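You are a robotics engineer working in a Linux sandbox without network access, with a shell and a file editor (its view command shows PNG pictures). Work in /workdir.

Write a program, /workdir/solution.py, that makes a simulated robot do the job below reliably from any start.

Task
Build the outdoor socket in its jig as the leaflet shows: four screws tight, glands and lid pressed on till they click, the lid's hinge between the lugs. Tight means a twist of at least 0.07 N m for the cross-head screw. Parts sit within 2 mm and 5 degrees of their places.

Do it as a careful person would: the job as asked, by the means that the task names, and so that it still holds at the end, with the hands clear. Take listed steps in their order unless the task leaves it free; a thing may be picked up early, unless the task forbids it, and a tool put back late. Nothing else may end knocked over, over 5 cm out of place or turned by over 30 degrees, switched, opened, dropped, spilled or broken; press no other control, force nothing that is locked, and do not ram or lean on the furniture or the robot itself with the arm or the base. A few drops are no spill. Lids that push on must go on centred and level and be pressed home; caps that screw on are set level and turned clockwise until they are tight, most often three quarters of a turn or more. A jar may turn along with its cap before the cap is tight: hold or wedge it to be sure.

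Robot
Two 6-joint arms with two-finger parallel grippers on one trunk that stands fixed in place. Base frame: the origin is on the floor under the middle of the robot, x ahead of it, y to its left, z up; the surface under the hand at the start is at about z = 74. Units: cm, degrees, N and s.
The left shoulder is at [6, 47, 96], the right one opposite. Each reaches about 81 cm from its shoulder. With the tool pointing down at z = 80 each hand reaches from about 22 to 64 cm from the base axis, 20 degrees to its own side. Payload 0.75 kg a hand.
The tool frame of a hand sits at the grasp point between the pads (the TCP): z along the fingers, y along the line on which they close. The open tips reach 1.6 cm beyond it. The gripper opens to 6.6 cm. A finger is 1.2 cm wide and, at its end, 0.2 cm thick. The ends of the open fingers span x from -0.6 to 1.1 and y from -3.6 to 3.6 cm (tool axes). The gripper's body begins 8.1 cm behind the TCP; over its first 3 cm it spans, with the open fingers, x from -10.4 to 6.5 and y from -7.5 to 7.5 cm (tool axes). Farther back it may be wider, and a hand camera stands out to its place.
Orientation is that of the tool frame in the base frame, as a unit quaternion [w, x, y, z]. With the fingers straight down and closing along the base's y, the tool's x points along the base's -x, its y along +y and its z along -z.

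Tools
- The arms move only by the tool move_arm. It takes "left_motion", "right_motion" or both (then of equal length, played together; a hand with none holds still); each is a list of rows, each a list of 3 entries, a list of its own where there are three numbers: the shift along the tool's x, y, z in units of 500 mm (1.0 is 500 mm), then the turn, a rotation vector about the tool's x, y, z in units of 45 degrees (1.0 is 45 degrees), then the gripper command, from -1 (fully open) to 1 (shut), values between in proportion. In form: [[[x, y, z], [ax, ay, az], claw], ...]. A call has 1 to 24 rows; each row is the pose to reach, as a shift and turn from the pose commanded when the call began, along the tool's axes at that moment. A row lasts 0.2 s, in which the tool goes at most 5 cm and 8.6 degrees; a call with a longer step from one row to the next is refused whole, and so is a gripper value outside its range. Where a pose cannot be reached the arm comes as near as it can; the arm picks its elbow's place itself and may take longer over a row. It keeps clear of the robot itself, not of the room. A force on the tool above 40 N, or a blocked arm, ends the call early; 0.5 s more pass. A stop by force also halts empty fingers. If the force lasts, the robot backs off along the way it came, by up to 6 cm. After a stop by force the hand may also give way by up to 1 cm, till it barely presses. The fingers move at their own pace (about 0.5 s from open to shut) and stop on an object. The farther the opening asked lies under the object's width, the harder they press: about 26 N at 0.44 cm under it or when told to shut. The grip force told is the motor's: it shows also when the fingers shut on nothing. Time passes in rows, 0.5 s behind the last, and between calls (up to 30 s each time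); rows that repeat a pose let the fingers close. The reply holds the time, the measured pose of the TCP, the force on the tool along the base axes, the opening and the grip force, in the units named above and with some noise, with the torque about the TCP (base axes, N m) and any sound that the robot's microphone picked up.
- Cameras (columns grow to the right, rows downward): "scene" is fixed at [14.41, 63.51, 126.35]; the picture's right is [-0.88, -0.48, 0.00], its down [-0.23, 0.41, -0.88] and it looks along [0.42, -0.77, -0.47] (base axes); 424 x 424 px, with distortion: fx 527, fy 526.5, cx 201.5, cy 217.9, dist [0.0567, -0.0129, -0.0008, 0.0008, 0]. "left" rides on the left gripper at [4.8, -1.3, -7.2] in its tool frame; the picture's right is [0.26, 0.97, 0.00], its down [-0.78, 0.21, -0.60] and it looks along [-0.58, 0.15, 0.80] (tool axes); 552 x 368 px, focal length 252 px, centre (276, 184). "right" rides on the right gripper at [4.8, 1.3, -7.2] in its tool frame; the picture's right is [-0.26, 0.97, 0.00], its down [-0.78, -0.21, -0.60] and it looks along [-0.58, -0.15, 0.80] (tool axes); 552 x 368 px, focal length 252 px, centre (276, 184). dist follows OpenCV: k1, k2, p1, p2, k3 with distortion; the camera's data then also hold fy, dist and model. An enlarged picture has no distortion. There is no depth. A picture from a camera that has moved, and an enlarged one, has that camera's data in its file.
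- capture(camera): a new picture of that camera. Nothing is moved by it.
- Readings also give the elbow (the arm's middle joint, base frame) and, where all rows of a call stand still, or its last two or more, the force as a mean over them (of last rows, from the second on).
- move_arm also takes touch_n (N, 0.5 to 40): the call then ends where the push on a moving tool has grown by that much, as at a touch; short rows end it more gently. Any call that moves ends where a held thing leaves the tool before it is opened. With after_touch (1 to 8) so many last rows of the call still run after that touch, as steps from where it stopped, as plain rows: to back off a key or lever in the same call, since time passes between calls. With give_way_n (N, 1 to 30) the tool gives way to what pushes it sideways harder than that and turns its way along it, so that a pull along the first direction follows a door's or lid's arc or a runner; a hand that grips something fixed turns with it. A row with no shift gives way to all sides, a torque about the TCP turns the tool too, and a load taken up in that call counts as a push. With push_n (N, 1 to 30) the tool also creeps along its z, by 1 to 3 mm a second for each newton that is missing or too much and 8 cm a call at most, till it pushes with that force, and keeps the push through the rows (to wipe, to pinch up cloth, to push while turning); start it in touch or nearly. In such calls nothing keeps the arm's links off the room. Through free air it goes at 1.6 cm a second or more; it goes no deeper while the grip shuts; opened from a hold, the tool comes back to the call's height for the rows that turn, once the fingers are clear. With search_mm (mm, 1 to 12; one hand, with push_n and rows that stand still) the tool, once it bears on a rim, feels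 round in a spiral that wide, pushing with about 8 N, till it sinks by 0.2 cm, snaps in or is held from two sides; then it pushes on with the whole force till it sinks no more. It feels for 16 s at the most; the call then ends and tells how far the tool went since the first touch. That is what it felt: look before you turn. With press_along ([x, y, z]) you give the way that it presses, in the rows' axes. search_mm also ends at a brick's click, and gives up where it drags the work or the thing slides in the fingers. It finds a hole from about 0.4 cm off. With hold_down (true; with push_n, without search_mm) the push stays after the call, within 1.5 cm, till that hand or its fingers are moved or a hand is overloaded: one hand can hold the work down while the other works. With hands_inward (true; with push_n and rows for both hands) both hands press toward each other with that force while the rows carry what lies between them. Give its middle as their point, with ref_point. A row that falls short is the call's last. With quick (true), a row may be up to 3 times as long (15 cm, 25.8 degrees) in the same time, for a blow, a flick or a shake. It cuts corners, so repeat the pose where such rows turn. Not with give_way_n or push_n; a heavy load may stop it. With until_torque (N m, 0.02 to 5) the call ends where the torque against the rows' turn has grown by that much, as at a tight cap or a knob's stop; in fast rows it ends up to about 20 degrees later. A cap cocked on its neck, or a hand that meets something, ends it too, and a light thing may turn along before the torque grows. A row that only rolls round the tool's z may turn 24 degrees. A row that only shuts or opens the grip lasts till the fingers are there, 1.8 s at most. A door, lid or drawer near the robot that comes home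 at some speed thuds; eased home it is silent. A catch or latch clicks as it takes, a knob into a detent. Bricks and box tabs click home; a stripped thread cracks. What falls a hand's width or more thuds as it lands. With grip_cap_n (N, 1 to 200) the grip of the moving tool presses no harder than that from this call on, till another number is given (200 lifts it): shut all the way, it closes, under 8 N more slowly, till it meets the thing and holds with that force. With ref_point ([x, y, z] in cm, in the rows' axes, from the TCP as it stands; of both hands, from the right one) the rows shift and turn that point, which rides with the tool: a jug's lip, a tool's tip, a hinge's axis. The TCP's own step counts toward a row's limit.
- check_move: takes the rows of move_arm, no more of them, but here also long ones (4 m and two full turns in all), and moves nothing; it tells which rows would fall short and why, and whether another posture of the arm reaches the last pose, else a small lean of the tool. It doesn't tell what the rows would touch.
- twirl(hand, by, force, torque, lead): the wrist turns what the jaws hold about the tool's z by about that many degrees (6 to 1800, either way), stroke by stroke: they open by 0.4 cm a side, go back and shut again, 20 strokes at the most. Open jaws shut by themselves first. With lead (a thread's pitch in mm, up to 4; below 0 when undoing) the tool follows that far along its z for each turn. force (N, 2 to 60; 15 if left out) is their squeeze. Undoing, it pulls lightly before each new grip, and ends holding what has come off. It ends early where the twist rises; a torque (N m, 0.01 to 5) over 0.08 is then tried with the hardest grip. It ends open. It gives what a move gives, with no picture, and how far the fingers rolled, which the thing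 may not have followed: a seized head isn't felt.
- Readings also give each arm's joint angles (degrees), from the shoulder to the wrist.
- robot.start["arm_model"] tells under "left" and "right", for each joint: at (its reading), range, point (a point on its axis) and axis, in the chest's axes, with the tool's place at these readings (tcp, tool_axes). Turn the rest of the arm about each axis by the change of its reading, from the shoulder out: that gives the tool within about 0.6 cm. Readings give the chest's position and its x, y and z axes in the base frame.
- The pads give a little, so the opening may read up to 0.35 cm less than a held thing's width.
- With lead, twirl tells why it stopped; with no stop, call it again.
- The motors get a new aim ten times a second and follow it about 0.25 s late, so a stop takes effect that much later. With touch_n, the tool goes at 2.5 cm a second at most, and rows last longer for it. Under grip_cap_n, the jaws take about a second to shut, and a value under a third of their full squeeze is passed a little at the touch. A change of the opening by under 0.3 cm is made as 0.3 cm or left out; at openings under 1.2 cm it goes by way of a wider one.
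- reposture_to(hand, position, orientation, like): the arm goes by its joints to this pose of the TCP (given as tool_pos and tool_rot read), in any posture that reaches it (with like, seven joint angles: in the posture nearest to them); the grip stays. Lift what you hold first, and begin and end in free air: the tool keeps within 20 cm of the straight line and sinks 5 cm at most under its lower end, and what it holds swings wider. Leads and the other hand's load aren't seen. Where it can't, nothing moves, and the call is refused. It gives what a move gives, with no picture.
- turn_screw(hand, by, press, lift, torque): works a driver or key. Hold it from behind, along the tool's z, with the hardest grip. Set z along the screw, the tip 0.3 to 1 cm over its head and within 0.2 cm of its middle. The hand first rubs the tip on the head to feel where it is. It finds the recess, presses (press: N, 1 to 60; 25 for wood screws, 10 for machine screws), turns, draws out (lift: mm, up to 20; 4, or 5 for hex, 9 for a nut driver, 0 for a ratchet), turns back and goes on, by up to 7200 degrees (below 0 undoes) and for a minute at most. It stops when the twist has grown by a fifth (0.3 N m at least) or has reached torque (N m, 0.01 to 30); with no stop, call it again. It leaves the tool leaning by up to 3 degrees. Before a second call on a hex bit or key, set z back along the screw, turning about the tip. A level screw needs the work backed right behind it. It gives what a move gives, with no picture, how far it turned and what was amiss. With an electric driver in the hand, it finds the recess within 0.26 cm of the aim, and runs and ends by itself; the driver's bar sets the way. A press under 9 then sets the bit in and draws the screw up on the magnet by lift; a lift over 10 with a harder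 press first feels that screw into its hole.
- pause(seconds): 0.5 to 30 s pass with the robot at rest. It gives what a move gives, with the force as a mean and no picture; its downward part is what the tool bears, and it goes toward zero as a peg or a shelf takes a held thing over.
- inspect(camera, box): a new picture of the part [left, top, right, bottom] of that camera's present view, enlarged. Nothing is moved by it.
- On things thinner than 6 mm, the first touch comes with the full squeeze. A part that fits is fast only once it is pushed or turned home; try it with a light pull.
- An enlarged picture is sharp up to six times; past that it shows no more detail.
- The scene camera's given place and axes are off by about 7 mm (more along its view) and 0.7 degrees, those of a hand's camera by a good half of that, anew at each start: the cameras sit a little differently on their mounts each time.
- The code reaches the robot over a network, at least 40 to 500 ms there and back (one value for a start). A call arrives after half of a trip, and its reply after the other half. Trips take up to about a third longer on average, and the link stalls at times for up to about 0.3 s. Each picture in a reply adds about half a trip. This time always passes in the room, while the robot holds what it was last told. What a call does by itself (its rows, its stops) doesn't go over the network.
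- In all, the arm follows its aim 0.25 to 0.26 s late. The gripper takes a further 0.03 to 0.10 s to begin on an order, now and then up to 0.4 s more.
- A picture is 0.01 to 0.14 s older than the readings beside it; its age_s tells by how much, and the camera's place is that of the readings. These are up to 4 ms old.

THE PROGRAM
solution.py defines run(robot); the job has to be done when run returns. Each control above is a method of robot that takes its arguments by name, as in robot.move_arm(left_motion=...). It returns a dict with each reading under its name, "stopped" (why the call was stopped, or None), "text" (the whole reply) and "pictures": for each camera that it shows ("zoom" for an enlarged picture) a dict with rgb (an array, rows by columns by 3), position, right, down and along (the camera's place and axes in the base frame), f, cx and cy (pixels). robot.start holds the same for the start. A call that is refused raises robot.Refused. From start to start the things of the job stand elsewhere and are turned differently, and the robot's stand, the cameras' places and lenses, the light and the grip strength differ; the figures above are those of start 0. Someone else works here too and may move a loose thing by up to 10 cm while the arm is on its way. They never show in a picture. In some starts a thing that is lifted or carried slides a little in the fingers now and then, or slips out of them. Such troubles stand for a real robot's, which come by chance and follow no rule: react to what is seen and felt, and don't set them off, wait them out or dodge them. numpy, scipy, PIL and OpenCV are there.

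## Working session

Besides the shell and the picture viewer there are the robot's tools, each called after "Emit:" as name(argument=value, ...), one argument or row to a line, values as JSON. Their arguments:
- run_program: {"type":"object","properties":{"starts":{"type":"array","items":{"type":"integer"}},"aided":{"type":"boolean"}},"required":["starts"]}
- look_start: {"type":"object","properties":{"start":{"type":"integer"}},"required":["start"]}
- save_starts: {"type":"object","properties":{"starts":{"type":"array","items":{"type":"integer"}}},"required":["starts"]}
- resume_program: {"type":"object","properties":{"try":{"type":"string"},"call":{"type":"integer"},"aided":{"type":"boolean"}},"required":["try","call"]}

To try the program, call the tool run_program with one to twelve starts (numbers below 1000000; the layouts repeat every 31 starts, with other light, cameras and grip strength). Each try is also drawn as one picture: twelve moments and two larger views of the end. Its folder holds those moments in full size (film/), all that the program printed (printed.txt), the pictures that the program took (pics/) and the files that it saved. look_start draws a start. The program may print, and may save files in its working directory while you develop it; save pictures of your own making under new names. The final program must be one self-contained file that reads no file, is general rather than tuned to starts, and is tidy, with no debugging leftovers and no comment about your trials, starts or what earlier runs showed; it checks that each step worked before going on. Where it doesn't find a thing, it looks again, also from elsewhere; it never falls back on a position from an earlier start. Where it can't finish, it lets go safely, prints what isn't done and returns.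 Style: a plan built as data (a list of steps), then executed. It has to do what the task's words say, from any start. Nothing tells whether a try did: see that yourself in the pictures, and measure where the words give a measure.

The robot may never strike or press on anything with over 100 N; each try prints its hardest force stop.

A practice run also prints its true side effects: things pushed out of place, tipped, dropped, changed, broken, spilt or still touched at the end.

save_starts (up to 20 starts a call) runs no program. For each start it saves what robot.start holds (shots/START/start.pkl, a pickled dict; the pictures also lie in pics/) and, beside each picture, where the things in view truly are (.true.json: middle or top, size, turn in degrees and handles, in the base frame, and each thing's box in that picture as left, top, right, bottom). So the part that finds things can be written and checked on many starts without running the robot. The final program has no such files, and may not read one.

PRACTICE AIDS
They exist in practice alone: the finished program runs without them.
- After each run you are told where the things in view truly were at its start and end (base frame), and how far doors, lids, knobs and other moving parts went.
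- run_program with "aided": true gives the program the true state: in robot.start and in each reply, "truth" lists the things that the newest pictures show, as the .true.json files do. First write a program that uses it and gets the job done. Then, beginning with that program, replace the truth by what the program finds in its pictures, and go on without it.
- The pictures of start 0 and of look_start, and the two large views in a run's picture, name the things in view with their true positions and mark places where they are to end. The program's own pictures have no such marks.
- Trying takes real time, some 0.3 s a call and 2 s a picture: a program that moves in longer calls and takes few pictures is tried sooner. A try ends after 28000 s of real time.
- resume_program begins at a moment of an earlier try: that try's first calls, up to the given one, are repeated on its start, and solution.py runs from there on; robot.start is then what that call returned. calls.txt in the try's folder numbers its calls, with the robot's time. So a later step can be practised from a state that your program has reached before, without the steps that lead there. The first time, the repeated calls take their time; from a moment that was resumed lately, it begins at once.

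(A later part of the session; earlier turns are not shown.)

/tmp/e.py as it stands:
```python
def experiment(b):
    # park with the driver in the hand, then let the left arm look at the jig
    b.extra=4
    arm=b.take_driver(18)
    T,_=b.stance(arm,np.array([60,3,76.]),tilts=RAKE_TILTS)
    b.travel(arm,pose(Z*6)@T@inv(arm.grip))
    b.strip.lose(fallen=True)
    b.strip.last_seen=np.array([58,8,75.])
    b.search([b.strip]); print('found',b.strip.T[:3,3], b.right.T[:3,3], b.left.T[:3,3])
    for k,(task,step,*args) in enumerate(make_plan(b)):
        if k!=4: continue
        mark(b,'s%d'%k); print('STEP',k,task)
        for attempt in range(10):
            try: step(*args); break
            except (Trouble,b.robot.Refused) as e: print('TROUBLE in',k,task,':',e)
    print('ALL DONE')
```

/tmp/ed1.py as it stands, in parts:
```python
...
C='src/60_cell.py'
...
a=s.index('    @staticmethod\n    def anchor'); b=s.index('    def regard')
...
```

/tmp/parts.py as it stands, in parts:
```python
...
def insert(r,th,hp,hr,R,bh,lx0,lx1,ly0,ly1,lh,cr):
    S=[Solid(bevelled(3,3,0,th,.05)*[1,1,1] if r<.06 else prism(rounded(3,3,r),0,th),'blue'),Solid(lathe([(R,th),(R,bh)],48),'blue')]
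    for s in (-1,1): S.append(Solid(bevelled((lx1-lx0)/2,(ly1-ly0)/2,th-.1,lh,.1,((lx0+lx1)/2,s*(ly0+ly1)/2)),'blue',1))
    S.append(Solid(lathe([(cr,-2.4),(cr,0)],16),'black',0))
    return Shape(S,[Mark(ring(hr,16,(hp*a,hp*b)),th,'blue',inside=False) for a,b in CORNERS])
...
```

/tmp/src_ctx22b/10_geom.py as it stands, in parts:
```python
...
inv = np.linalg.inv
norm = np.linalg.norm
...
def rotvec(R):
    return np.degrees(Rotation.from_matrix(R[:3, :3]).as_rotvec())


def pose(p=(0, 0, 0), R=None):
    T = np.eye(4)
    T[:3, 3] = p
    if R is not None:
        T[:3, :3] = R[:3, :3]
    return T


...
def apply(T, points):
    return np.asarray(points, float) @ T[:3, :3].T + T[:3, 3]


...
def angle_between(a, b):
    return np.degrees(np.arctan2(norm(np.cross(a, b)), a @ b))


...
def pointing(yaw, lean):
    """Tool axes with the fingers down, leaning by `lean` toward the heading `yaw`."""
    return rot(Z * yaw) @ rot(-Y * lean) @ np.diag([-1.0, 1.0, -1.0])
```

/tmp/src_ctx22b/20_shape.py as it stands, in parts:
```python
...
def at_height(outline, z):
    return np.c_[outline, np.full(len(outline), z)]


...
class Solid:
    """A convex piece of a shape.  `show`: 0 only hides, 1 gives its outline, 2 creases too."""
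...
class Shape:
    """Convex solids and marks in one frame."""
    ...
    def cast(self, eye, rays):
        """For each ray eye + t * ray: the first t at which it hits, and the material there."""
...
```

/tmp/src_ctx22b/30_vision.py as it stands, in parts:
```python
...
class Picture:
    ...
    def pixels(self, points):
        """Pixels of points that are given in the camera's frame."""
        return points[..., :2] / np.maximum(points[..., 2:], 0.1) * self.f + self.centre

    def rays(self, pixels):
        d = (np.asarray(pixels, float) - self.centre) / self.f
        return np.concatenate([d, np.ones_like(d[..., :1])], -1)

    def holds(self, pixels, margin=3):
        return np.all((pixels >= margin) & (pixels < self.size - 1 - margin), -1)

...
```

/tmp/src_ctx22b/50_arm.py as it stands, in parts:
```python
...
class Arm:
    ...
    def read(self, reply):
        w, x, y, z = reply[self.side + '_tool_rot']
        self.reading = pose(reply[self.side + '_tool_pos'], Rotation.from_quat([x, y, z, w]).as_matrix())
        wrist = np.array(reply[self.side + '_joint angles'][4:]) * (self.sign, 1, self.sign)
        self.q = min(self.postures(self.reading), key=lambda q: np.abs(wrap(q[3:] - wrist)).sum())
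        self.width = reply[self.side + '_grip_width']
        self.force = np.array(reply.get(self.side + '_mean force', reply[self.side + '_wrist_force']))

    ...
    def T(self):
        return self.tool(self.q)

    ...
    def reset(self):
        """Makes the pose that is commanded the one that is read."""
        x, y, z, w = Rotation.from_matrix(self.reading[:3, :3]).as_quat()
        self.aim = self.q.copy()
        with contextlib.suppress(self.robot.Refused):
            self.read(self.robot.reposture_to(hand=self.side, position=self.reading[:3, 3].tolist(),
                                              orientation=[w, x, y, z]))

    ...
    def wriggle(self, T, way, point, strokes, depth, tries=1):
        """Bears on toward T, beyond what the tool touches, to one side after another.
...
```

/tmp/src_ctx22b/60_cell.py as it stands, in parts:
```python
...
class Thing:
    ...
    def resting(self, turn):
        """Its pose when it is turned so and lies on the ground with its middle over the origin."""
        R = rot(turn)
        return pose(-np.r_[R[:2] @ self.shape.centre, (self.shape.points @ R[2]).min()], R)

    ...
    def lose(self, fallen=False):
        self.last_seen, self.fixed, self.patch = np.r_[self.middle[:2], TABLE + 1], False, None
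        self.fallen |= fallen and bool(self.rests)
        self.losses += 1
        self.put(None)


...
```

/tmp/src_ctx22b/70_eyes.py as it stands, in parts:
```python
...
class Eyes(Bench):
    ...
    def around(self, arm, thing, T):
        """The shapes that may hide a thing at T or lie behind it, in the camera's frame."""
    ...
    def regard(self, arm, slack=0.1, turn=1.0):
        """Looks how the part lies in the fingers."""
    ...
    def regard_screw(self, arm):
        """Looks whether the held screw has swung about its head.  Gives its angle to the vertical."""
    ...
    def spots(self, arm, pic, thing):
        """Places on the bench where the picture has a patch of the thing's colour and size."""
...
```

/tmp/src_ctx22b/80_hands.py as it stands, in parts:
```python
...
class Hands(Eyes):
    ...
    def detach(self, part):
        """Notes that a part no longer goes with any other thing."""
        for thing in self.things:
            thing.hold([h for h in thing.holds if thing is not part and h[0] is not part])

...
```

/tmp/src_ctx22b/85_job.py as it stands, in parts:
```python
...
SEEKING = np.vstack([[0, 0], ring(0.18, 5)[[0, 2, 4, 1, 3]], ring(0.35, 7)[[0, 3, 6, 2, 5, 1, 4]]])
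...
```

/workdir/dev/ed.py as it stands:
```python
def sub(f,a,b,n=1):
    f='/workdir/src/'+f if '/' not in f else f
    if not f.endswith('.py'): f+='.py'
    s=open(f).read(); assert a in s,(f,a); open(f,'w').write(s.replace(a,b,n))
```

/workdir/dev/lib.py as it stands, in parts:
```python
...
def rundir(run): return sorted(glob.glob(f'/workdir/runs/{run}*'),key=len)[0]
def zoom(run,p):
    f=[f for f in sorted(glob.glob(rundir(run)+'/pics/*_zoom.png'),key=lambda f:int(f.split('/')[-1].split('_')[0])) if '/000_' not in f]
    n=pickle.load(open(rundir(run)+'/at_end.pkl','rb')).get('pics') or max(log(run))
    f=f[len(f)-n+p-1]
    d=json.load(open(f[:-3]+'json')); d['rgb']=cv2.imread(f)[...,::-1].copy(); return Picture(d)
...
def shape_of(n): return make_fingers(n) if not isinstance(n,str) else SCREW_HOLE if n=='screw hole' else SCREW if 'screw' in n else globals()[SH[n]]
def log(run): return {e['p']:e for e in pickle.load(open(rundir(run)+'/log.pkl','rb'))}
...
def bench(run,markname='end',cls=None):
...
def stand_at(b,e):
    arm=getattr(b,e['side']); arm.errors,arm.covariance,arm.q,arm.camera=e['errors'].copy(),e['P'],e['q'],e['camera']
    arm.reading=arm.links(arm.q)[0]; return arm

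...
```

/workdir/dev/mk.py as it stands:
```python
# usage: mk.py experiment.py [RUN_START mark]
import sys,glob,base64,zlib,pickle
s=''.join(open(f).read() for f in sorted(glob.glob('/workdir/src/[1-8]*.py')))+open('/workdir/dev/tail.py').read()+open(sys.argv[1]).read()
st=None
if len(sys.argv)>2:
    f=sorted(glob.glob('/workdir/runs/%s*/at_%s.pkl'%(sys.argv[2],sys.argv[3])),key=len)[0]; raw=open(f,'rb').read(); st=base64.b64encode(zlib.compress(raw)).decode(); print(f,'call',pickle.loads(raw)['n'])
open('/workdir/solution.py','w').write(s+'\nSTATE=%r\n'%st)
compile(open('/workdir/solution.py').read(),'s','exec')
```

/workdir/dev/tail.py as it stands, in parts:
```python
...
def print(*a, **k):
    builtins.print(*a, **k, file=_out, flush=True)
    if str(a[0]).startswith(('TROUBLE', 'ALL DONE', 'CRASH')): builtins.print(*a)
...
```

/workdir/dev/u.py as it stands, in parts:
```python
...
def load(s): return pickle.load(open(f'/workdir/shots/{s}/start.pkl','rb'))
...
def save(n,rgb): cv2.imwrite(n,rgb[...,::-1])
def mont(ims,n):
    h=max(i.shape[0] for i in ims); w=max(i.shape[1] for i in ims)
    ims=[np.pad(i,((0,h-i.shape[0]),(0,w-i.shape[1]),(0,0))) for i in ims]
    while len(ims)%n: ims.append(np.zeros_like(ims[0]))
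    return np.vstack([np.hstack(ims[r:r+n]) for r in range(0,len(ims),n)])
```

View /tmp/a.png

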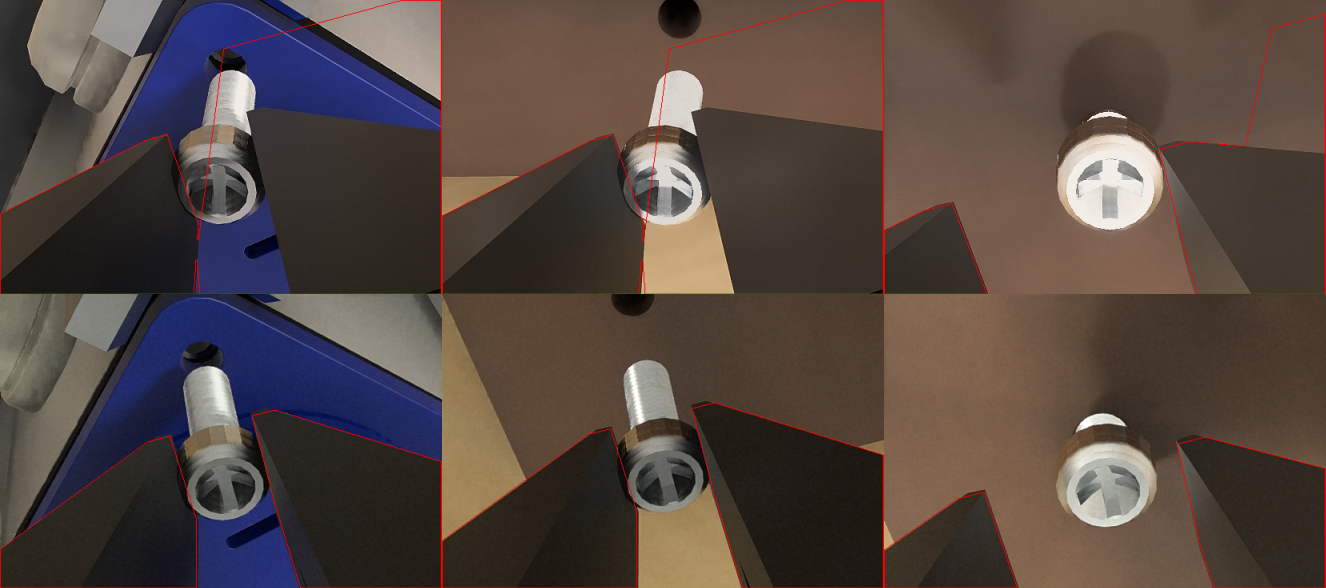

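```bash
cd /workdir; export OMP_NUM_THREADS=1 OPENBLAS_NUM_THREADS=1; cat > /tmp/q.py <<'E'
import sys; sys.path.insert(0,'/workdir/dev')
from lib import *
run='082_start326'; L=log(run)
e=L[234]; pic=zoom(run,234); C=e['camera']
for u in ((247,110),(260,108),(440,130),(288,293)):
    d=C[:3,:3]@pic.rays(np.array([u])/0.8)[0]; o=C[:3,3]
    print(u,[ (o+d*(z-o[2])/d[2]).round(2).tolist() for z in (-4.8,-4.3,-3.7,-3,-2)])
print(pic.pixels(apply(inv(C),np.array([[2.9,.985,-3.7],[2.9,.985,-4.8]])))*.8)
ims=[]
for run,p in (('082_start326',[k for k in range(1,300) if k not in L][3]),('082_start326',269),('082_start326',236),('082_start326',243)):
    pic=zoom(run,p); im=np.clip(pic.rgb*2.,0,255).astype(np.uint8); e=L.get(p) or L[p+1]
    g=np.mgrid[0:pic.size[1],0:pic.size[0]].reshape(2,-1).T[:,::-1]
    d,m,o=cast([(shape_of(n),T) for n,T in e['others'][:1]],pic.rays(g)); M=(o>=0).reshape(pic.size[1],-1).astype(np.uint8)
    cv2.drawContours(im,cv2.findContours(M,cv2.RETR_LIST,cv2.CHAIN_APPROX_NONE)[0],-1,(255,0,0),1); print(p,e['side'],e['others'][0][0])
    ims.append(im)
save('/tmp/a.png',mont(ims,2))
E
python3 /tmp/q.py
```

```text
(247, 110) [[3.1, 1.13, -4.8], [2.93, 1.07, -4.3], [2.72, 1.0, -3.7], [2.48, 0.92, -3.0], [2.13, 0.81, -2.0]]
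(260, 108) [[3.1, 1.15, -4.8], [2.93, 1.1, -4.3], [2.72, 1.04, -3.7], [2.48, 0.97, -3.0], [2.13, 0.87, -2.0]]
(440, 130) [[3.0, 1.39, -4.8], [2.79, 1.45, -4.3], [2.53, 1.51, -3.7], [2.23, 1.59, -3.0], [1.79, 1.7, -2.0]]
(288, 293) [[2.79, 1.11, -4.8], [2.48, 1.05, -4.3], [2.11, 0.97, -3.7], [1.68, 0.88, -3.0], [1.07, 0.75, -2.0]]
[[222.905  48.274]
 [196.082 251.244]]
8 right 6.61
269 right 6.55
236 right 0.77
243 right 1.58
```

View /tmp/a.png

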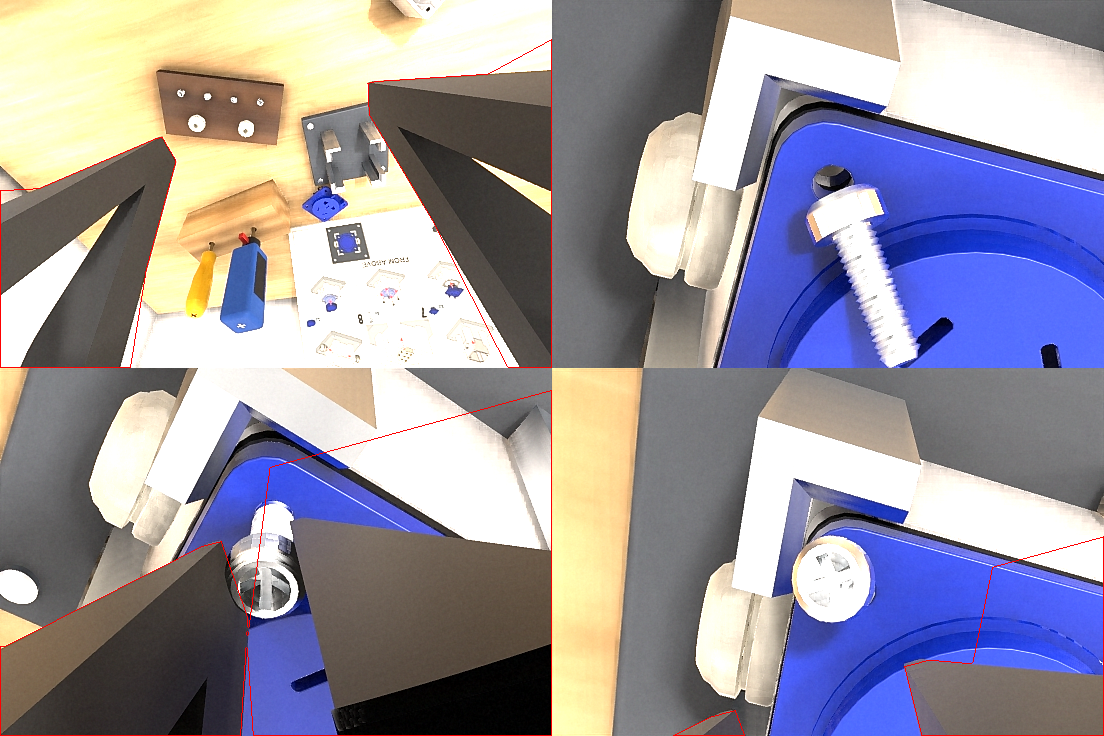

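```bash
cd /workdir; export OMP_NUM_THREADS=1 OPENBLAS_NUM_THREADS=1; cat > /tmp/q.py <<'E'
import sys,re; sys.path.insert(0,'/workdir/dev')
from lib import *
rows=[]
for f in sorted(glob.glob('/workdir/runs/0[78][0-9]_start*/dev.txt')):
    run=f.split('/')[-2]
    if int(run[:3])<77: continue
    for side,v in re.findall(r'calib (\w+) [\d.]+ \[([^\]]+)\]',open(f).read()): rows.append((run,side,[float(x) for x in v.split()]))
rows.sort(key=lambda r:r[2][2]); pick=[rows[0],rows[1],rows[-1]]
rows.sort(key=lambda r:r[2][1]); pick+=[rows[0],rows[1],rows[-1]]
def fingers(opening,k):
    solids = []
    for s in (-1, 1):
        def section(back):
            return [(x, s * (opening / 2 + y), 1.6 - back) for x in (-0.11 - 0.36 * back, 0.86 + 0.205 * back)
                    for y in (0.1 * back, 0.23 + 0.432 * back)]
        root = [(x, s * (opening / 2 + y), z) for x, z in k for y in (0.6, 2.7)]
        solids += [Solid(section(0) + section(3.6), 'black', 1), Solid(section(3.5) + root, 'black', 0)]
    return Shape(solids)
ims=[]
for run,side,v in pick:
    L=log(run); best=None
    for p,e in L.items():
        if e['side']==side and e['name']=='jig' and e['others'][0][0]<3.5:
            z=zoom(run,p)
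            if best is None or z.f<best[0]: best=(z.f,p)
    p=best[1]; e=L[p]; pic=zoom(run,p); im=np.clip(pic.rgb*1.7,0,255).astype(np.uint8); print(run,side,v,p,pic.f,e['others'][0][0],e['camera'][:3,3])
    g=np.mgrid[0:pic.size[1],0:pic.size[0]].reshape(2,-1).T[:,::-1]
    for k,c in ((((-2.7, -4.3), (2.9, -3.7), (2.9, -4.8), (2.1, -6.8), (-2.1, -6.8)),(255,0,0)),(((-2.7, -4.3), (2.2, -4.6), (2.1, -6.8), (-2.1, -6.8)),(0,255,0))):
        d,m,o=cast([(fingers(e['others'][0][0],k),e['others'][0][1])],pic.rays(g)); M=(o>=0).reshape(pic.size[1],-1).astype(np.uint8)
        cv2.drawContours(im,cv2.findContours(M,cv2.RETR_LIST,cv2.CHAIN_APPROX_NONE)[0],-1,c,1)
    ims.append(cv2.resize(im,None,fx=.8,fy=.8,interpolation=cv2.INTER_AREA))
save('/tmp/a.png',mont(ims,3))
E
python3 /tmp/q.py
```

```text
082_start315 left [-0.03, 0.02, -1.1, 0.14, -0.24, -0.1] 99 375.3 2.16 [ 5.427 -1.517 -7.999]
082_start315 left [-0.03, -0.01, -1.09, 0.0, -0.21, -0.08] 99 375.3 2.16 [ 5.427 -1.517 -7.999]
082_start326 right [0.37, 0.39, 1.76, -0.29, 0.15, -0.01] 308 252.2 0.77 [ 3.512  1.26  -5.985]
080_start307 right [0.44, -0.51, -0.13, -0.31, 0.24, 0.57] 46 282.1 1.48 [ 5.281  1.937 -6.957]
080_start308 right [0.57, -0.51, -0.12, -0.16, -0.01, 0.0] 178 273.8 1.49 [ 5.178  1.866 -6.974]
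077_start272 left [-0.17, 0.52, -0.44, -0.18, -0.13, -0.15] 112 380.4 2.13 [ 4.678 -1.364 -7.812]
```

View /tmp/a.png

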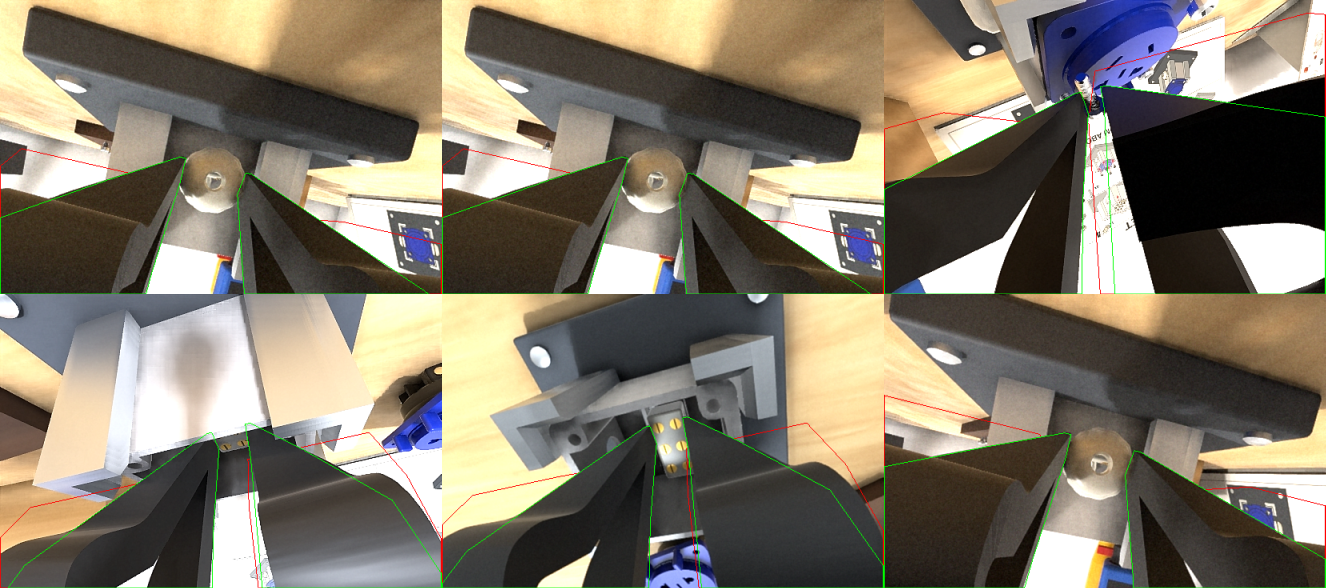

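```bash
cd /workdir; export OMP_NUM_THREADS=1 OPENBLAS_NUM_THREADS=1; sed -i 's/(2.2, -4.6), (2.1, -6.8)/(2.5, -4.2), (2.5, -5), (2.1, -6.8)/; s/for x, z in k for y in (0.6, 2.7)/for x, z in k for y in (0.6 if k[1][0]>2.8 else 0.75, 2.7)/' /tmp/q.py; python3 /tmp/q.py >/dev/null
```

```text
(no output)
```

View /tmp/a.png

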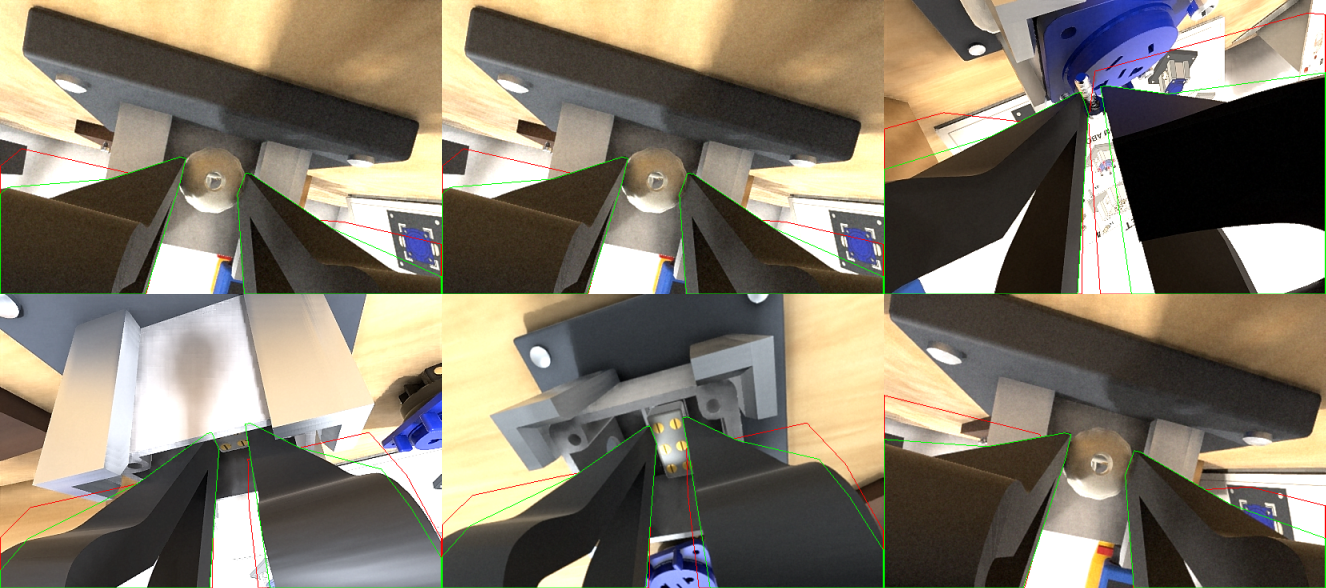

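```bash
cd /workdir; export OMP_NUM_THREADS=1 OPENBLAS_NUM_THREADS=1; cp -r src /tmp/src_ctx23a; cat dev/ed.py; python3 - <<'E'
import sys; sys.path.insert(0,'dev')
from ed import sub
sub('40_parts',"for x, z in ((-2.7, -4.3), (2.9, -3.7), (2.9, -4.8), (2.1, -6.8), (-2.1, -6.8)) for y in (0.6, 2.7)]","for x, z in ((-2.7, -4.3), (2.5, -4.2), (2.5, -5), (2.1, -6.8), (-2.1, -6.8)) for y in (0.75, 2.7)]")
E
cat > /tmp/q.py <<'E'
import sys; sys.path.insert(0,'/workdir/dev')
from lib import *
run='082_start326'; L=log(run); b=bench(run,'s12'); screw=b.screws[3]
for p in (229,234,236,249,252,254,256,257,263,283,287,289,290,296):
    es=[e for e in pickle.load(open(rundir(run)+'/log.pkl','rb')) if e['p']==p]; e=es[6] if len(es)>12 else es[0]
    arm=stand_at(b,e); arm.width=e['others'][0][0]; arm.held=screw; arm.grip=inv(arm.T)@e['guesses'][0]
    b.snap=lambda *a,p=p: zoom(run,p)
    tr=[t.get('tilt') for t in e['truth'] if ('cross-head' in t['name'] and t['centre'][0]<50.3 and t['centre'][1]<-5.5)]
    g=arm.grip.copy(); r0=b.regard(arm); z0=(arm.T@arm.grip)[2,3]-(arm.T@g)[2,3]; arm.grip=g
    a=b.regard_screw(arm); r=b.regard(arm)
    print(p,'truth',tr,'plain',r0,round(z0,2),'swing',round(a),r,round(angle_between((arm.T@arm.grip)[:3,2],Z)))
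E
python3 /tmp/q.py
```

```text
def sub(f,a,b,n=1):
    f='/workdir/src/'+f if '/' not in f else f
    if not f.endswith('.py'): f+='.py'
    s=open(f).read(); assert a in s,(f,a); open(f,'w').write(s.replace(a,b,n))
  swing 0.90 n219 ev 119 tilt 5
229 truth [5] plain True 0.03 swing 5 True 5
  swing 0.87 n219 ev 114 tilt 2
234 truth [1] plain True 0.01 swing 2 True 2
  swing 0.82 n116 ev 54 tilt 29
236 truth [1] plain True 0.07 swing 29 True 29
  swing 0.75 n171 ev 69 tilt 22
249 truth [20] plain False 0.0 swing 22 True 22
  swing 0.73 n159 ev 61 tilt 40
252 truth [37] plain False 0.0 swing 40 True 40
  swing 0.73 n160 ev 61 tilt 37
254 truth [37] plain False 0.0 swing 37 True 37
  swing 0.98 n137 ev 86 tilt 62
256 truth [62] plain False 0.0 swing 62 True 63
  swing 0.97 n185 ev 114 tilt 62
257 truth [62] plain False 0.0 swing 62 True 63
  swing 0.81 n116 ev 54 tilt 20
263 truth [82] plain True -0.12 swing 20 True 20
  swing 0.86 n153 ev 80 tilt 29
283 truth [38] plain True 0.08 swing 29 True 29
  swing 0.84 n153 ev 75 tilt 30
287 truth [36] plain True -0.07 swing 30 True 30
  swing 0.78 n163 ev 72 tilt 46
289 truth [61] plain True 0.59 swing 46 True 46
  swing 0.77 n156 ev 67 tilt 44
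290 truth [61] plain True 0.36 swing 44 True 44
  swing 0.76 n147 ev 59 tilt 67
296 truth [60] plain True 0.06 swing 67 True 67
```

```bash
cd /workdir; awk "/^STEP 12 /,/^STEP 13 /" runs/082_start326/dev.txt | grep -v "chi \|jaws\|MARK\|doubt\|review\|CHECK\|wriggle\|feel\|sees screw 4 .* reach 0.2" | cut -c1-170 | tail -62 | head -62
```

```text
   bearing 4 [-2.6 -1.4 10.4] [0.35 0.18 0.84] [-0.04 -1.16 -1.06 -0.76 -0.83  0.29]
   bearing 5 [-2.8 -1.7 11.5] [0.41 0.23 0.84] [-0.04 -1.31 -1.24 -0.81 -0.78  0.28]
[1142] settle (array([0.41, 0.23, 0.88]), array([ 0.64, -0.71,  0.03]))
  [1144 p313] r sees screw hole 0.31 n123 reach 0.2 d [-0.15  0.09  0.26] [ 0.5 -0.7  0. ]
  line up [0.41 0.21 0.89] [-0.1 -0.8  0. ]
   bearing 2 [-2.1 -1.6  5.9] [0.4  0.21 0.89] [-0.1  -1.22 -0.41  0.38 -0.37 -0.24]
   bearing 3 [-2.2 -2.   7.1] [0.39 0.22 0.89] [-0.1  -1.41 -0.57  0.32 -0.37 -0.24]
   bearing 4 [-2.6 -2.3  8.8] [0.34 0.18 0.89] [-0.1  -1.6  -0.67  0.62 -0.45 -0.52]
   bearing 5 [-3.  -2.4 10.1] [0.33 0.19 0.88] [-0.13 -1.79 -0.76  0.6  -0.49 -0.53]
[1150] settle (array([0.33, 0.19, 0.93]), array([ 0.72, -0.81, -0.09]))
  [1151 p314] r sees screw 4 0.49 n26 reach 0.8 d [0.01 0.02 0.26] [-1.3  0.3  1.6]
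  [1152 p315] r sees screw hole 0.32 n120 reach 0.2 d [-0.16  0.03  0.28] [ 0.6 -0.8  0. ]
  line up [0.31 0.19 0.62] [ 0.4 -0.8 -0.1]
   bearing 2 [-0.5 -0.9  3. ] [0.18 0.15 0.62] [-0.02 -0.75 -0.28 -0.73 -0.43  0.19]
   bearing 3 [-0.4 -0.4  3.4] [0.17 0.15 0.62] [-0.02 -0.92 -0.32 -0.69 -0.47  0.17]
   bearing 4 [-0.2 -0.6  5.2] [0.13 0.12 0.62] [-0.02 -1.08 -0.32 -0.8  -0.53  0.31]
   bearing 5 [-2.1 -2.   5.7] [0.17 0.16 0.62] [-0.04 -1.23 -0.35 -0.94 -0.56  0.44]
[1158] settle (array([0.17, 0.16, 0.65]), array([ 0.57, -0.53,  0.06]))
  [1160 p317] r sees screw hole 0.33 n116 reach 0.2 d [-0.19  0.03  0.29] [ 0.6 -0.8  0. ]
  line up [0.16 0.14 0.9 ] [-0.3 -0.6  0.1]
  [1162] STOPPED stopped in row 8 (right hand): the force on the tool passed its limit at 40 N (the readings are from after the stop); the commanded pose is now the measu
TROUBLE in 12 stand screw 4 in its hole : the right hand has met something
  [1167 p318] r sees screw 4 0.92 n50 reach 0.6 d [0.08 0.1  0.13] [0.6 0.4 2.5]
TROUBLE in 12 stand screw 4 in its hole : there is no place to put the screw 4 down
  [1170 p319] r sees screw 4 0.84 n48 reach 0.6 d [-0.    0.02  0.  ] [-1.8  0.8 -0.6]
  [1174 p320] r sees jig 0.71 n718 reach 0.2 d [ 0.07 -0.05 -0.05] [-0.3  0.2 -0.1]
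  [1175 p321] r sees screw hole 0.32 n107 reach 0.3 d [-0.18  0.1   0.27] [ 0.6 -0.7  0. ]
  [1177 p323] r sees screw hole 0.00 n0 reach 0.1 d [-0.02  0.01 -0.03] [ 0.1 -0.  -0. ]
  line up [-0.2  -0.52  0.65] [-0.1  0.4 -0.6]
  [1178] STOPPED stopped in row 4 (right hand): the force on the tool passed its limit at 40 N (the readings are from after the stop); the commanded pose is now the measu
TROUBLE in 12 stand screw 4 in its hole : the right hand has met something
  [1183 p324] r sees screw 4 0.86 n47 reach 0.6 d [ 0.07 -0.1   0.08] [-0.   1.1  4.4]
TROUBLE in 12 stand screw 4 in its hole : there is no place to put the screw 4 down
  [1186 p325] r sees screw 4 0.92 n47 reach 0.6 d [ 0.01 -0.01  0.09] [-0.1  0.1  0.5]
  [1190 p326] r sees jig 0.65 n864 reach 0.2 d [-0.04 -0.04 -0.03] [-0.3  0.2  0. ]
  [1191 p327] r sees screw hole 0.28 n104 reach 0.3 d [0.06 0.13 0.22] [-0.1 -0.   0. ]
  [1192 p328] r sees screw 4 0.54 n57 reach 0.8 d [-0.06  0.02 -0.15] [ 1.9 -3.   0.1]
  [1193 p329] r sees screw hole 0.00 n0 reach 0.1 d [-0.05  0.05 -0.05] [0.1 0.6 0.5]
  line up [-0.19 -0.21  1.13] [ 0.  -0.5 -0.4]
   bearing 2 [-1.6 -0.7  5.5] [0.34 0.33 1.06] [-0.02 -0.79 -1.25 -0.   -0.92  0.34]
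   bearing 3 [-2.  -1.9  7.2] [0.28 0.18 1.08] [-0.02 -1.11 -1.33  0.2  -0.84  0.12]
   bearing 4 [-2.5 -1.8  8.8] [0.41 0.3  1.05] [-0.06 -1.31 -1.47 -0.02 -0.92  0.26]
   bearing 5 [-2.7 -2.6 10.4] [0.36 0.3  1.06] [-0.06 -1.55 -1.63 -0.1  -0.87  0.3 ]
[1199] settle (array([0.36, 0.3 , 1.11]), array([ 0.75, -0.83,  0.08]))
  [1200 p330] r sees screw 4 0.67 n32 reach 0.8 d [0.11 0.06 0.25] [-3.2 15.7  4.9]
  [1201 p331] r sees screw hole 0.00 n0 reach 0.2 d [-0.04 -0.   -0.05] [-0.1  0.6  0.1]
  line up [0.37 0.3  1.06] [ 0.7 -0.8  0.1]
   bearing 2 [-1.4 -1.5  6.8] [0.3  0.31 1.02] [ 0.02 -1.27 -0.52 -0.41 -0.66 -0.05]
   bearing 3 [-0.4 -0.4  7.4] [0.23 0.28 1.03] [ 0.06 -1.54 -0.58 -0.23 -0.75 -0.21]
   bearing 4 [-2.9 -2.1 10.3] [0.26 0.29 1.01] [ 0.06 -1.77 -0.64 -0.38 -0.88 -0.09]
   bearing 5 [-3.4 -2.5 10.8] [0.27 0.32 1.02] [ 0.08 -1.99 -0.7  -0.35 -1.04  0.02]
[1207] settle (array([0.27, 0.31, 1.08]), array([ 1.22, -0.89, -0.24]))
  [1208 p332] r sees screw 4 0.59 n35 reach 0.8 d [0.1  0.07 0.27] [-3.5 12.9  0.1]
  [1209 p333] r sees screw hole 0.00 n0 reach 0.2 d [-0.03 -0.02 -0.05] [-0.2  0.6 -0. ]
  line up [0.27 0.32 1.02] [ 1.2 -0.9 -0.2]
  [1210] STOPPED stopped in row 9 (right hand): the force on the tool passed its limit at 40 N (the readings are from after the stop); the commanded pose is now the measu
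TROUBLE in 12 stand screw 4 in its hole : the right hand has met something
  [1214] STOPPED stopped in row 23 (right hand): the force on the tool passed its limit at 44 N (the readings are from after the stop); the commanded pose is now the meas
TROUBLE in 12 stand screw 4 in its hole : the right arm was stopped on its way: stopped in row 23 (right hand): the force on the tool passed its limit at 44 N (the readin
  [1217 p334] r sees screw 4 0.96 n39 reach 0.6 d [ 0.17 -0.17  0.14] [0.8 1.7 5.9]
  [1221] STOPPED stopped in row 18 (right hand): the force on the tool passed its limit at 43 N (the readings are from after the stop); the commanded pose is now the meas
TROUBLE in 12 stand screw 4 in its hole : the right arm was stopped on its way: stopped in row 18 (right hand): the force on the tool passed its limit at 43 N (the readin
```

```bash
cd /workdir; export OMP_NUM_THREADS=1 OPENBLAS_NUM_THREADS=1; python3 - <<'E'
import sys; sys.path.insert(0,'dev')
from ed import sub
sub('70_eyes',"""        size = np.sqrt(np.prod(np.ptp(body[:, :2], axis=0))) / cell
""","""        if thing.fallen and thing.colour == 'white' and thing is not self.box:
            top[leaflet_mask(top > 0.4, grid[..., 0] > 58)] = 0
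        size = np.sqrt(np.prod(np.ptp(body[:, :2], axis=0))) / cell
""")
sub('70_eyes',"""class Eyes(Bench):
""","""def leaflet_mask(white, far):
    \"\"\"In a map of the bench: the white areas that run on far across its back, and all that is behind them.\"\"\"
    labels = cv2.connectedComponents(white.astype(np.uint8))[1]
    margin = cv2.erode((white & far).astype(np.uint8), np.ones((1, 13)), borderValue=0) > 0
    return cv2.dilate(np.maximum.accumulate(np.isin(labels, labels[margin])).astype(np.uint8), np.ones((3, 3))) > 0


class Eyes(Bench):
""")
sub('80_hands',"""        for rests in (part.rests, [pose(Z * 0.8) @ part.resting(rotvec(part.T))]):     # or else as it hangs
""","""        hanging = [pose(Z * 0.8) @ part.resting(rotvec(T @ arm.grip)) for T in (arm.T, pose(R=pointing(0, 20)))]
        for rests in (part.rests, hanging):
""")
sub('85_job',"""        for ahead in (0.04, 0.04, 0.14, -0.06, 0.22, -0.14):
            aim =""","""        for k, ahead in enumerate((0.04, 0.04, 0.14, -0.06, 0.22, -0.14)):
            if (k or arm.held.fallen or arm.held.askew) and not self.holds_screw_well(arm, grip):
                self.retried = True
                break
            aim =""")
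sub('85_job',"""            sunk = short < 0.38 or short < 0.9 and arm.wriggle(T, -Z, point, at_height(0.8 * SEEKING[:6], 0), 0.3, 2)
""","""            strokes = at_height(0.8 * SEEKING[:6], 0)
            sunk = short < 0.32 or short < 0.9 and arm.wriggle(T, -Z, point, strokes, min(short - 0.18, 0.3), 2)
""")
sub('85_job',"""            if max(self.regard_screw(arm), angle_between(arm.grip[:3, 2], grip.T[2, :3])) > 30:
                self.retried = True
                break
""","")
sub('85_job',"""    def seat_screw(self""","""    def holds_screw_well(self, arm, grip):
        \"\"\"Whether the screw shows in the fingers, and has not swung far from where the grip should hold it.\"\"\"
        return max(self.regard_screw(arm), angle_between(arm.grip[:3, 2], grip.T[2, :3])) < 30 and self.regard(arm)

    def seat_screw(self""")
E
cat > /tmp/q.py <<'E'
import sys; sys.path.insert(0,'/workdir/dev')
from lib import *
run='082_start324'; L=log(run); b=bench(run,'s9'); s=b.screws[0]
b.detach(s); s.T=pose((52.6,-2.7,82)); s.lose(True)
for p in range(136,400):
    if p in L or p+1 not in L: continue
    e=L[p+1]; pic=zoom(run,p)
    if pic.f>260: continue
    arm=stand_at(b,e); arm.width=6.6
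    sp=b.spots(arm,pic,s); u=pic.pixels(apply(inv(e['cam']),np.array([[59.5,-9.4,74.3]])))
    hid=cast(b.around(arm,s,pose((59.5,-9.4,74.3))),pic.rays(u))[2][0]>=0
    print(p,'hidden' if hid or not pic.holds(u)[0] else 'SHOWN ',[('*' if norm(T[:2,3]-(59.5,-9.4))<1.5 else '')+'%d,%d'%tuple(T[:2,3].round()) for T in sp])
E
python3 /tmp/q.py
```

```text
136 hidden ['44,-4', '48,0', '50,0', '44,-6', '48,-4']
144 SHOWN  ['50,-7', '52,-7', '44,-1', '*59,-9', '46,1']
152 hidden ['48,0', '44,-4', '50,0', '55,1', '52,1']
160 SHOWN  ['46,0', '59,-2', '58,-6', '*60,-9']
168 SHOWN  ['52,-5', '58,-4', '62,-30', '*60,-10', '59,-6']
176 hidden ['62,-30', '46,1', '54,3', '50,-2', '44,2']
181 hidden ['57,14', '60,18', '58,20', '46,50', '60,16']
188 hidden ['60,18', '46,44', '59,16', '46,49', '68,50']
195 hidden ['54,16', '56,18', '56,16', '56,14', '54,18']
203 SHOWN  ['50,0', '54,0', '44,-6', '52,1', '*59,-9']
209 SHOWN  ['*60,-10', '57,20', '54,-10', '60,-4', '53,-4']
216 SHOWN  ['53,-6', '59,-5', '*60,-10', '62,-30', '58,-3']
223 hidden ['62,-30', '46,1', '54,3', '65,-18', '49,-2']
227 hidden ['54,16', '60,17', '58,14', '57,20', '54,18']
233 hidden ['60,17', '58,14', '46,44', '46,49', '68,50']
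239 hidden ['66,-6', '66,-8', '54,18', '66,1', '70,-3']
245 hidden []
252 SHOWN  ['58,-5', '*60,-10', '53,-11', '54,16', '50,1']
259 SHOWN  ['*60,-9', '57,14', '69,-3', '60,18', '56,42']
266 SHOWN  ['52,-6', '60,-4', '*60,-10', '60,-2', '61,-30']
272 hidden ['69,-1', '56,20', '60,17', '58,42', '59,15']
279 hidden ['62,-30', '53,-5', '*60,-8', '69,28', '55,-12']
286 hidden ['53,-6', '60,-5', '60,18', '54,16', '56,20']
293 SHOWN  ['53,-5', '54,2', '*59,-9', '60,-2', '62,-30']
299 hidden ['64,0', '65,2', '46,44', '46,50', '54,16']
305 SHOWN  ['66,0', '68,1', '68,6', '58,20', '*60,-10']
311 hidden ['54,0', '50,-7', '52,1', '55,-19']
318 SHOWN  ['53,-6', '59,-5', '62,-30', '59,-3', '*60,-10']
325 hidden ['62,-30', '65,-18', '50,-2', '44,2', '53,3']
329 hidden ['57,20', '60,18', '59,20', '56,14', '46,50']
335 hidden ['60,18', '58,14', '46,50', '60,16', '54,18']
341 hidden ['55,18', '57,18', '66,-6', '66,0', '68,-4']
347 hidden ['68,2', '60,17']
354 SHOWN  ['*60,-10', '57,-6', '58,-4', '51,1', '48,-11']
361 SHOWN  ['*59,-9', '69,-3', '52,-12', '56,14', '56,42']
377 SHOWN  ['56,0', '53,-18', '*60,-10', '51,-6', '56,-8']
384 hidden ['55,0', '53,0']
391 SHOWN  ['53,-6', '58,-4', '62,-30', '*60,-10']
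398 hidden ['62,-30', '52,3', '44,2', '46,0']
```

```bash
cd /workdir; export OMP_NUM_THREADS=1 OPENBLAS_NUM_THREADS=1; cat dev/part.py; (echo "UPTO=9"; sed 1d dev/part.py) > /tmp/e.py; head -3 /tmp/e.py; python3 dev/mk.py /tmp/e.py 082_start324 s9
```

```text
def experiment(b):
    import time
    for k,(task,step,*args) in enumerate(make_plan(b)[:UPTO+1]):
        if k<(b.extra or 0): continue
        b.extra=k; mark(b,'s%d'%k); print('STEP',k,task); t0=time.process_time()
        for attempt in range(3):
            try: step(*args); break
            except (Trouble,b.robot.Refused) as e: print('TROUBLE in',k,task,':',e)
        else: return
        print('CPU %.0f'%(time.process_time()-t0))
    b.extra=UPTO+1; mark(b,'s%d'%b.extra); print('ALL DONE')
UPTO=9
    import time
    for k,(task,step,*args) in enumerate(make_plan(b)[:UPTO+1]):
/workdir/runs/082_start324/at_s9.pkl call 450
Traceback (most recent call last):
  File "/workdir/dev/mk.py", line 8, in <module>
    compile(open('/workdir/solution.py').read(),'s','exec')
    ~~~~~~~^^^^^^^^^^^^^^^^^^^^^^^^^^^^^^^^^^^^^^^^^^^^^^^^
  File "s", line 2697
    import time
IndentationError: unexpected indent
```

```bash
cd /workdir; export OMP_NUM_THREADS=1 OPENBLAS_NUM_THREADS=1; sed -i 's/range(3)/range(10)/' dev/part.py; (echo "UPTO=9"; cat dev/part.py) > /tmp/e.py; python3 dev/mk.py /tmp/e.py 082_start324 s9
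```

```text
/workdir/runs/082_start324/at_s9.pkl call 450
```

Emit:
resume_program(
  try="082_start324",
  call=450,
  aided=true,
)

```text
start 324: the program ran to its end; ended at 916 s after 44 calls; force stops 0; side effects: none; picture: runs/083_start324/film.png
truly, at the start (base frame, cm): large socket box middle [37.6, 3.3, 76.5], turned 36.0 degrees; terminal strip middle [58.9, 5.9, 74.7], turned -68.0 degrees; large gasket middle [46.7, 27.0, 75.4], turned -81.0 degrees; large socket insert middle [39.5, 16.9, 76.2], turned 11.0 degrees; large cable gland middle [41.5, -18.2, 75.5], turned 64.0 degrees; large cable gland middle [38.3, -24.6, 75.5], turned 64.0 degrees; cross-head screw middle [38.5, -14.7, 75.2], turned 64.0 degrees; cross-head screw middle [36.9, -18.0, 75.2], turned 64.0 degrees; cross-head screw middle [35.3, -21.2, 75.2], turned 64.0 degrees; cross-head screw middle [33.8, -24.4, 75.2], turned 64.0 degrees; large socket lid middle [56.8, 17.1, 74.6], turned -67.0 degrees; screw stand middle [38.0, -20.6, 74.6], turned -116.0 degrees; electric cross screwdriver middle [62.0, -20.3, 89.9], turned -89.0 degrees; way bar (green end pushed in: it drives in; red: o middle [61.5, -20.3, 84.8], slid to 0.5 (shut -0.5, open 0.5); cross screwdriver middle [62.3, -28.6, 84.1], turned -89.0 degrees; gasket rest middle [46.7, 27.0, 74.6], turned -81.0 degrees
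truly, at the end (base frame, cm): large socket box middle [50.4, -5.0, 77.9], turned 91.0 degrees; terminal strip middle [50.3, -5.0, 76.4], turned -179.0 degrees; large gasket middle [50.4, -5.0, 80.5], turned 180.0 degrees; large socket insert middle [50.5, -5.0, 79.9], turned -90.0 degrees; large cable gland middle [50.3, -1.7, 77.3], turned 1.0 degrees; large cable gland middle [50.4, -8.2, 77.3], turned -179.0 degrees; cross-head screw middle [52.6, -2.7, 80.8], turned 36.0 degrees; cross-head screw middle [36.7, -17.8, 75.2], turned 64.0 degrees; cross-head screw middle [35.1, -21.0, 75.2], turned 64.0 degrees; cross-head screw middle [33.5, -24.2, 75.2], turned 64.0 degrees; large socket lid middle [56.8, 17.1, 74.6], turned -67.0 degrees; way bar (green end pushed in: it drives in; red: o middle [61.5, -20.3, 84.8], slid to 0.5 (shut -0.5, open 0.5); electric cross screwdriver middle [62.0, -20.3, 89.9], turned -89.0 degrees; outdoor socket leaflet middle [75.5, 10.6, 87.3], turned -100.0 degrees; tool block middle [62.2, -24.5, 77.5], turned -89.0 degrees; screw stand middle [37.8, -20.5, 74.6], turned -116.0 degrees
truly, parts that move: way bar (green end pushed in: it drives in; red: o slides from -5 (shut) to 5 (open) mm: 5 at the start, 5 to 5 on the way, 5 at the end; electric cross screwdriver shaft turns from 0 (shut) to 360 (open) degrees: -0 at the start, -0 to -0 on the way, -0 at the end
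ALL DONE
```

```bash
cd /workdir; export OMP_NUM_THREADS=1 OPENBLAS_NUM_THREADS=1; (echo "UPTO=9"; sed 's/def experiment/def exp0/' dev/part.py; cat <<'E'
def experiment(b):
    s=b.screws[0]; b.detach(s); s.T=pose((52.6,-2.7,82)); s.lose(True)
    r=b.robot.pause(seconds=.5)
    for a in b.arms: a.read(r); a.reset()
    b.left.claw=1.
    exp0(b)
E
) > /tmp/e.py; python3 dev/mk.py /tmp/e.py 082_start324 s9
```

```text
/workdir/runs/082_start324/at_s9.pkl call 450
```

Emit:
resume_program(
  try="082_start324",
  call=484,
  aided=true,
)

```text
start 324: the program ran to its end; ended at 1509 s after 345 calls; force stops 0; side effects: none; picture: runs/084_start324/film.png
truly, at the start (base frame, cm): large socket box middle [37.6, 3.3, 76.5], turned 36.0 degrees; terminal strip middle [58.9, 5.9, 74.7], turned -68.0 degrees; large gasket middle [46.7, 27.0, 75.4], turned -81.0 degrees; large socket insert middle [39.5, 16.9, 76.2], turned 11.0 degrees; large cable gland middle [41.5, -18.2, 75.5], turned 64.0 degrees; large cable gland middle [38.3, -24.6, 75.5], turned 64.0 degrees; cross-head screw middle [38.5, -14.7, 75.2], turned 64.0 degrees; cross-head screw middle [36.9, -18.0, 75.2], turned 64.0 degrees; cross-head screw middle [35.3, -21.2, 75.2], turned 64.0 degrees; cross-head screw middle [33.8, -24.4, 75.2], turned 64.0 degrees; large socket lid middle [56.8, 17.1, 74.6], turned -67.0 degrees; screw stand middle [38.0, -20.6, 74.6], turned -116.0 degrees; electric cross screwdriver middle [62.0, -20.3, 89.9], turned -89.0 degrees; way bar (green end pushed in: it drives in; red: o middle [61.5, -20.3, 84.8], slid to 0.5 (shut -0.5, open 0.5); cross screwdriver middle [62.3, -28.6, 84.1], turned -89.0 degrees; gasket rest middle [46.7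, 27.0, 74.6], turned -81.0 degrees
truly, at the end (base frame, cm): large socket box middle [50.4, -5.0, 77.9], turned 90.0 degrees; large gasket middle [50.4, -5.0, 80.5], turned 180.0 degrees; large socket insert middle [50.5, -5.0, 79.9], turned -90.0 degrees; large cable gland middle [50.3, -1.7, 77.3], turned 0.0 degrees; large cable gland middle [50.4, -8.3, 77.3], turned -180.0 degrees; cross-head screw middle [52.6, -2.7, 80.8], turned -55.0 degrees; cross-head screw middle [36.7, -18.0, 75.2], turned 63.0 degrees; cross-head screw middle [35.1, -21.2, 75.2], turned 63.0 degrees; cross-head screw middle [33.5, -24.4, 75.2], turned 63.0 degrees; large socket lid middle [56.8, 17.1, 74.6], turned -67.0 degrees; way bar (green end pushed in: it drives in; red: o middle [61.5, -20.3, 84.8], slid to 0.5 (shut -0.5, open 0.5); electric cross screwdriver middle [62.0, -20.3, 89.9], turned -89.0 degrees; electric cross screwdriver shaft middle [62.1, -20.3, 79.5], turned to -0.0 degrees (shut 0.0, open 360.0); outdoor socket leaflet middle [75.5, 10.6, 87.3], turned -100.0 degrees; tool block middle [62.2, -24.5, 77.5], turned -89.0 degrees; screw stand middle [37.9, -20.6, 74.6], turned -117.0 degrees
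truly, parts that move: way bar (green end pushed in: it drives in; red: o slides from -5 (shut) to 5 (open) mm: 5 at the start, 5 to 5 on the way, 5 at the end; electric cross screwdriver shaft turns from 0 (shut) to 360 (open) degrees: -0 at the start, -0 to -0 on the way, -0 at the end
TROUBLE in 9 stand screw 1 in its hole : screw 1 does not go into its hole
TROUBLE in 9 stand screw 1 in its hole : screw 1 does not go into its hole
TROUBLE in 9 stand screw 1 in its hole : the screw 1 slipped out of the fingers
TROUBLE in 9 stand screw 1 in its hole : the screw 1 slipped out of the fingers
ALL DONE
```

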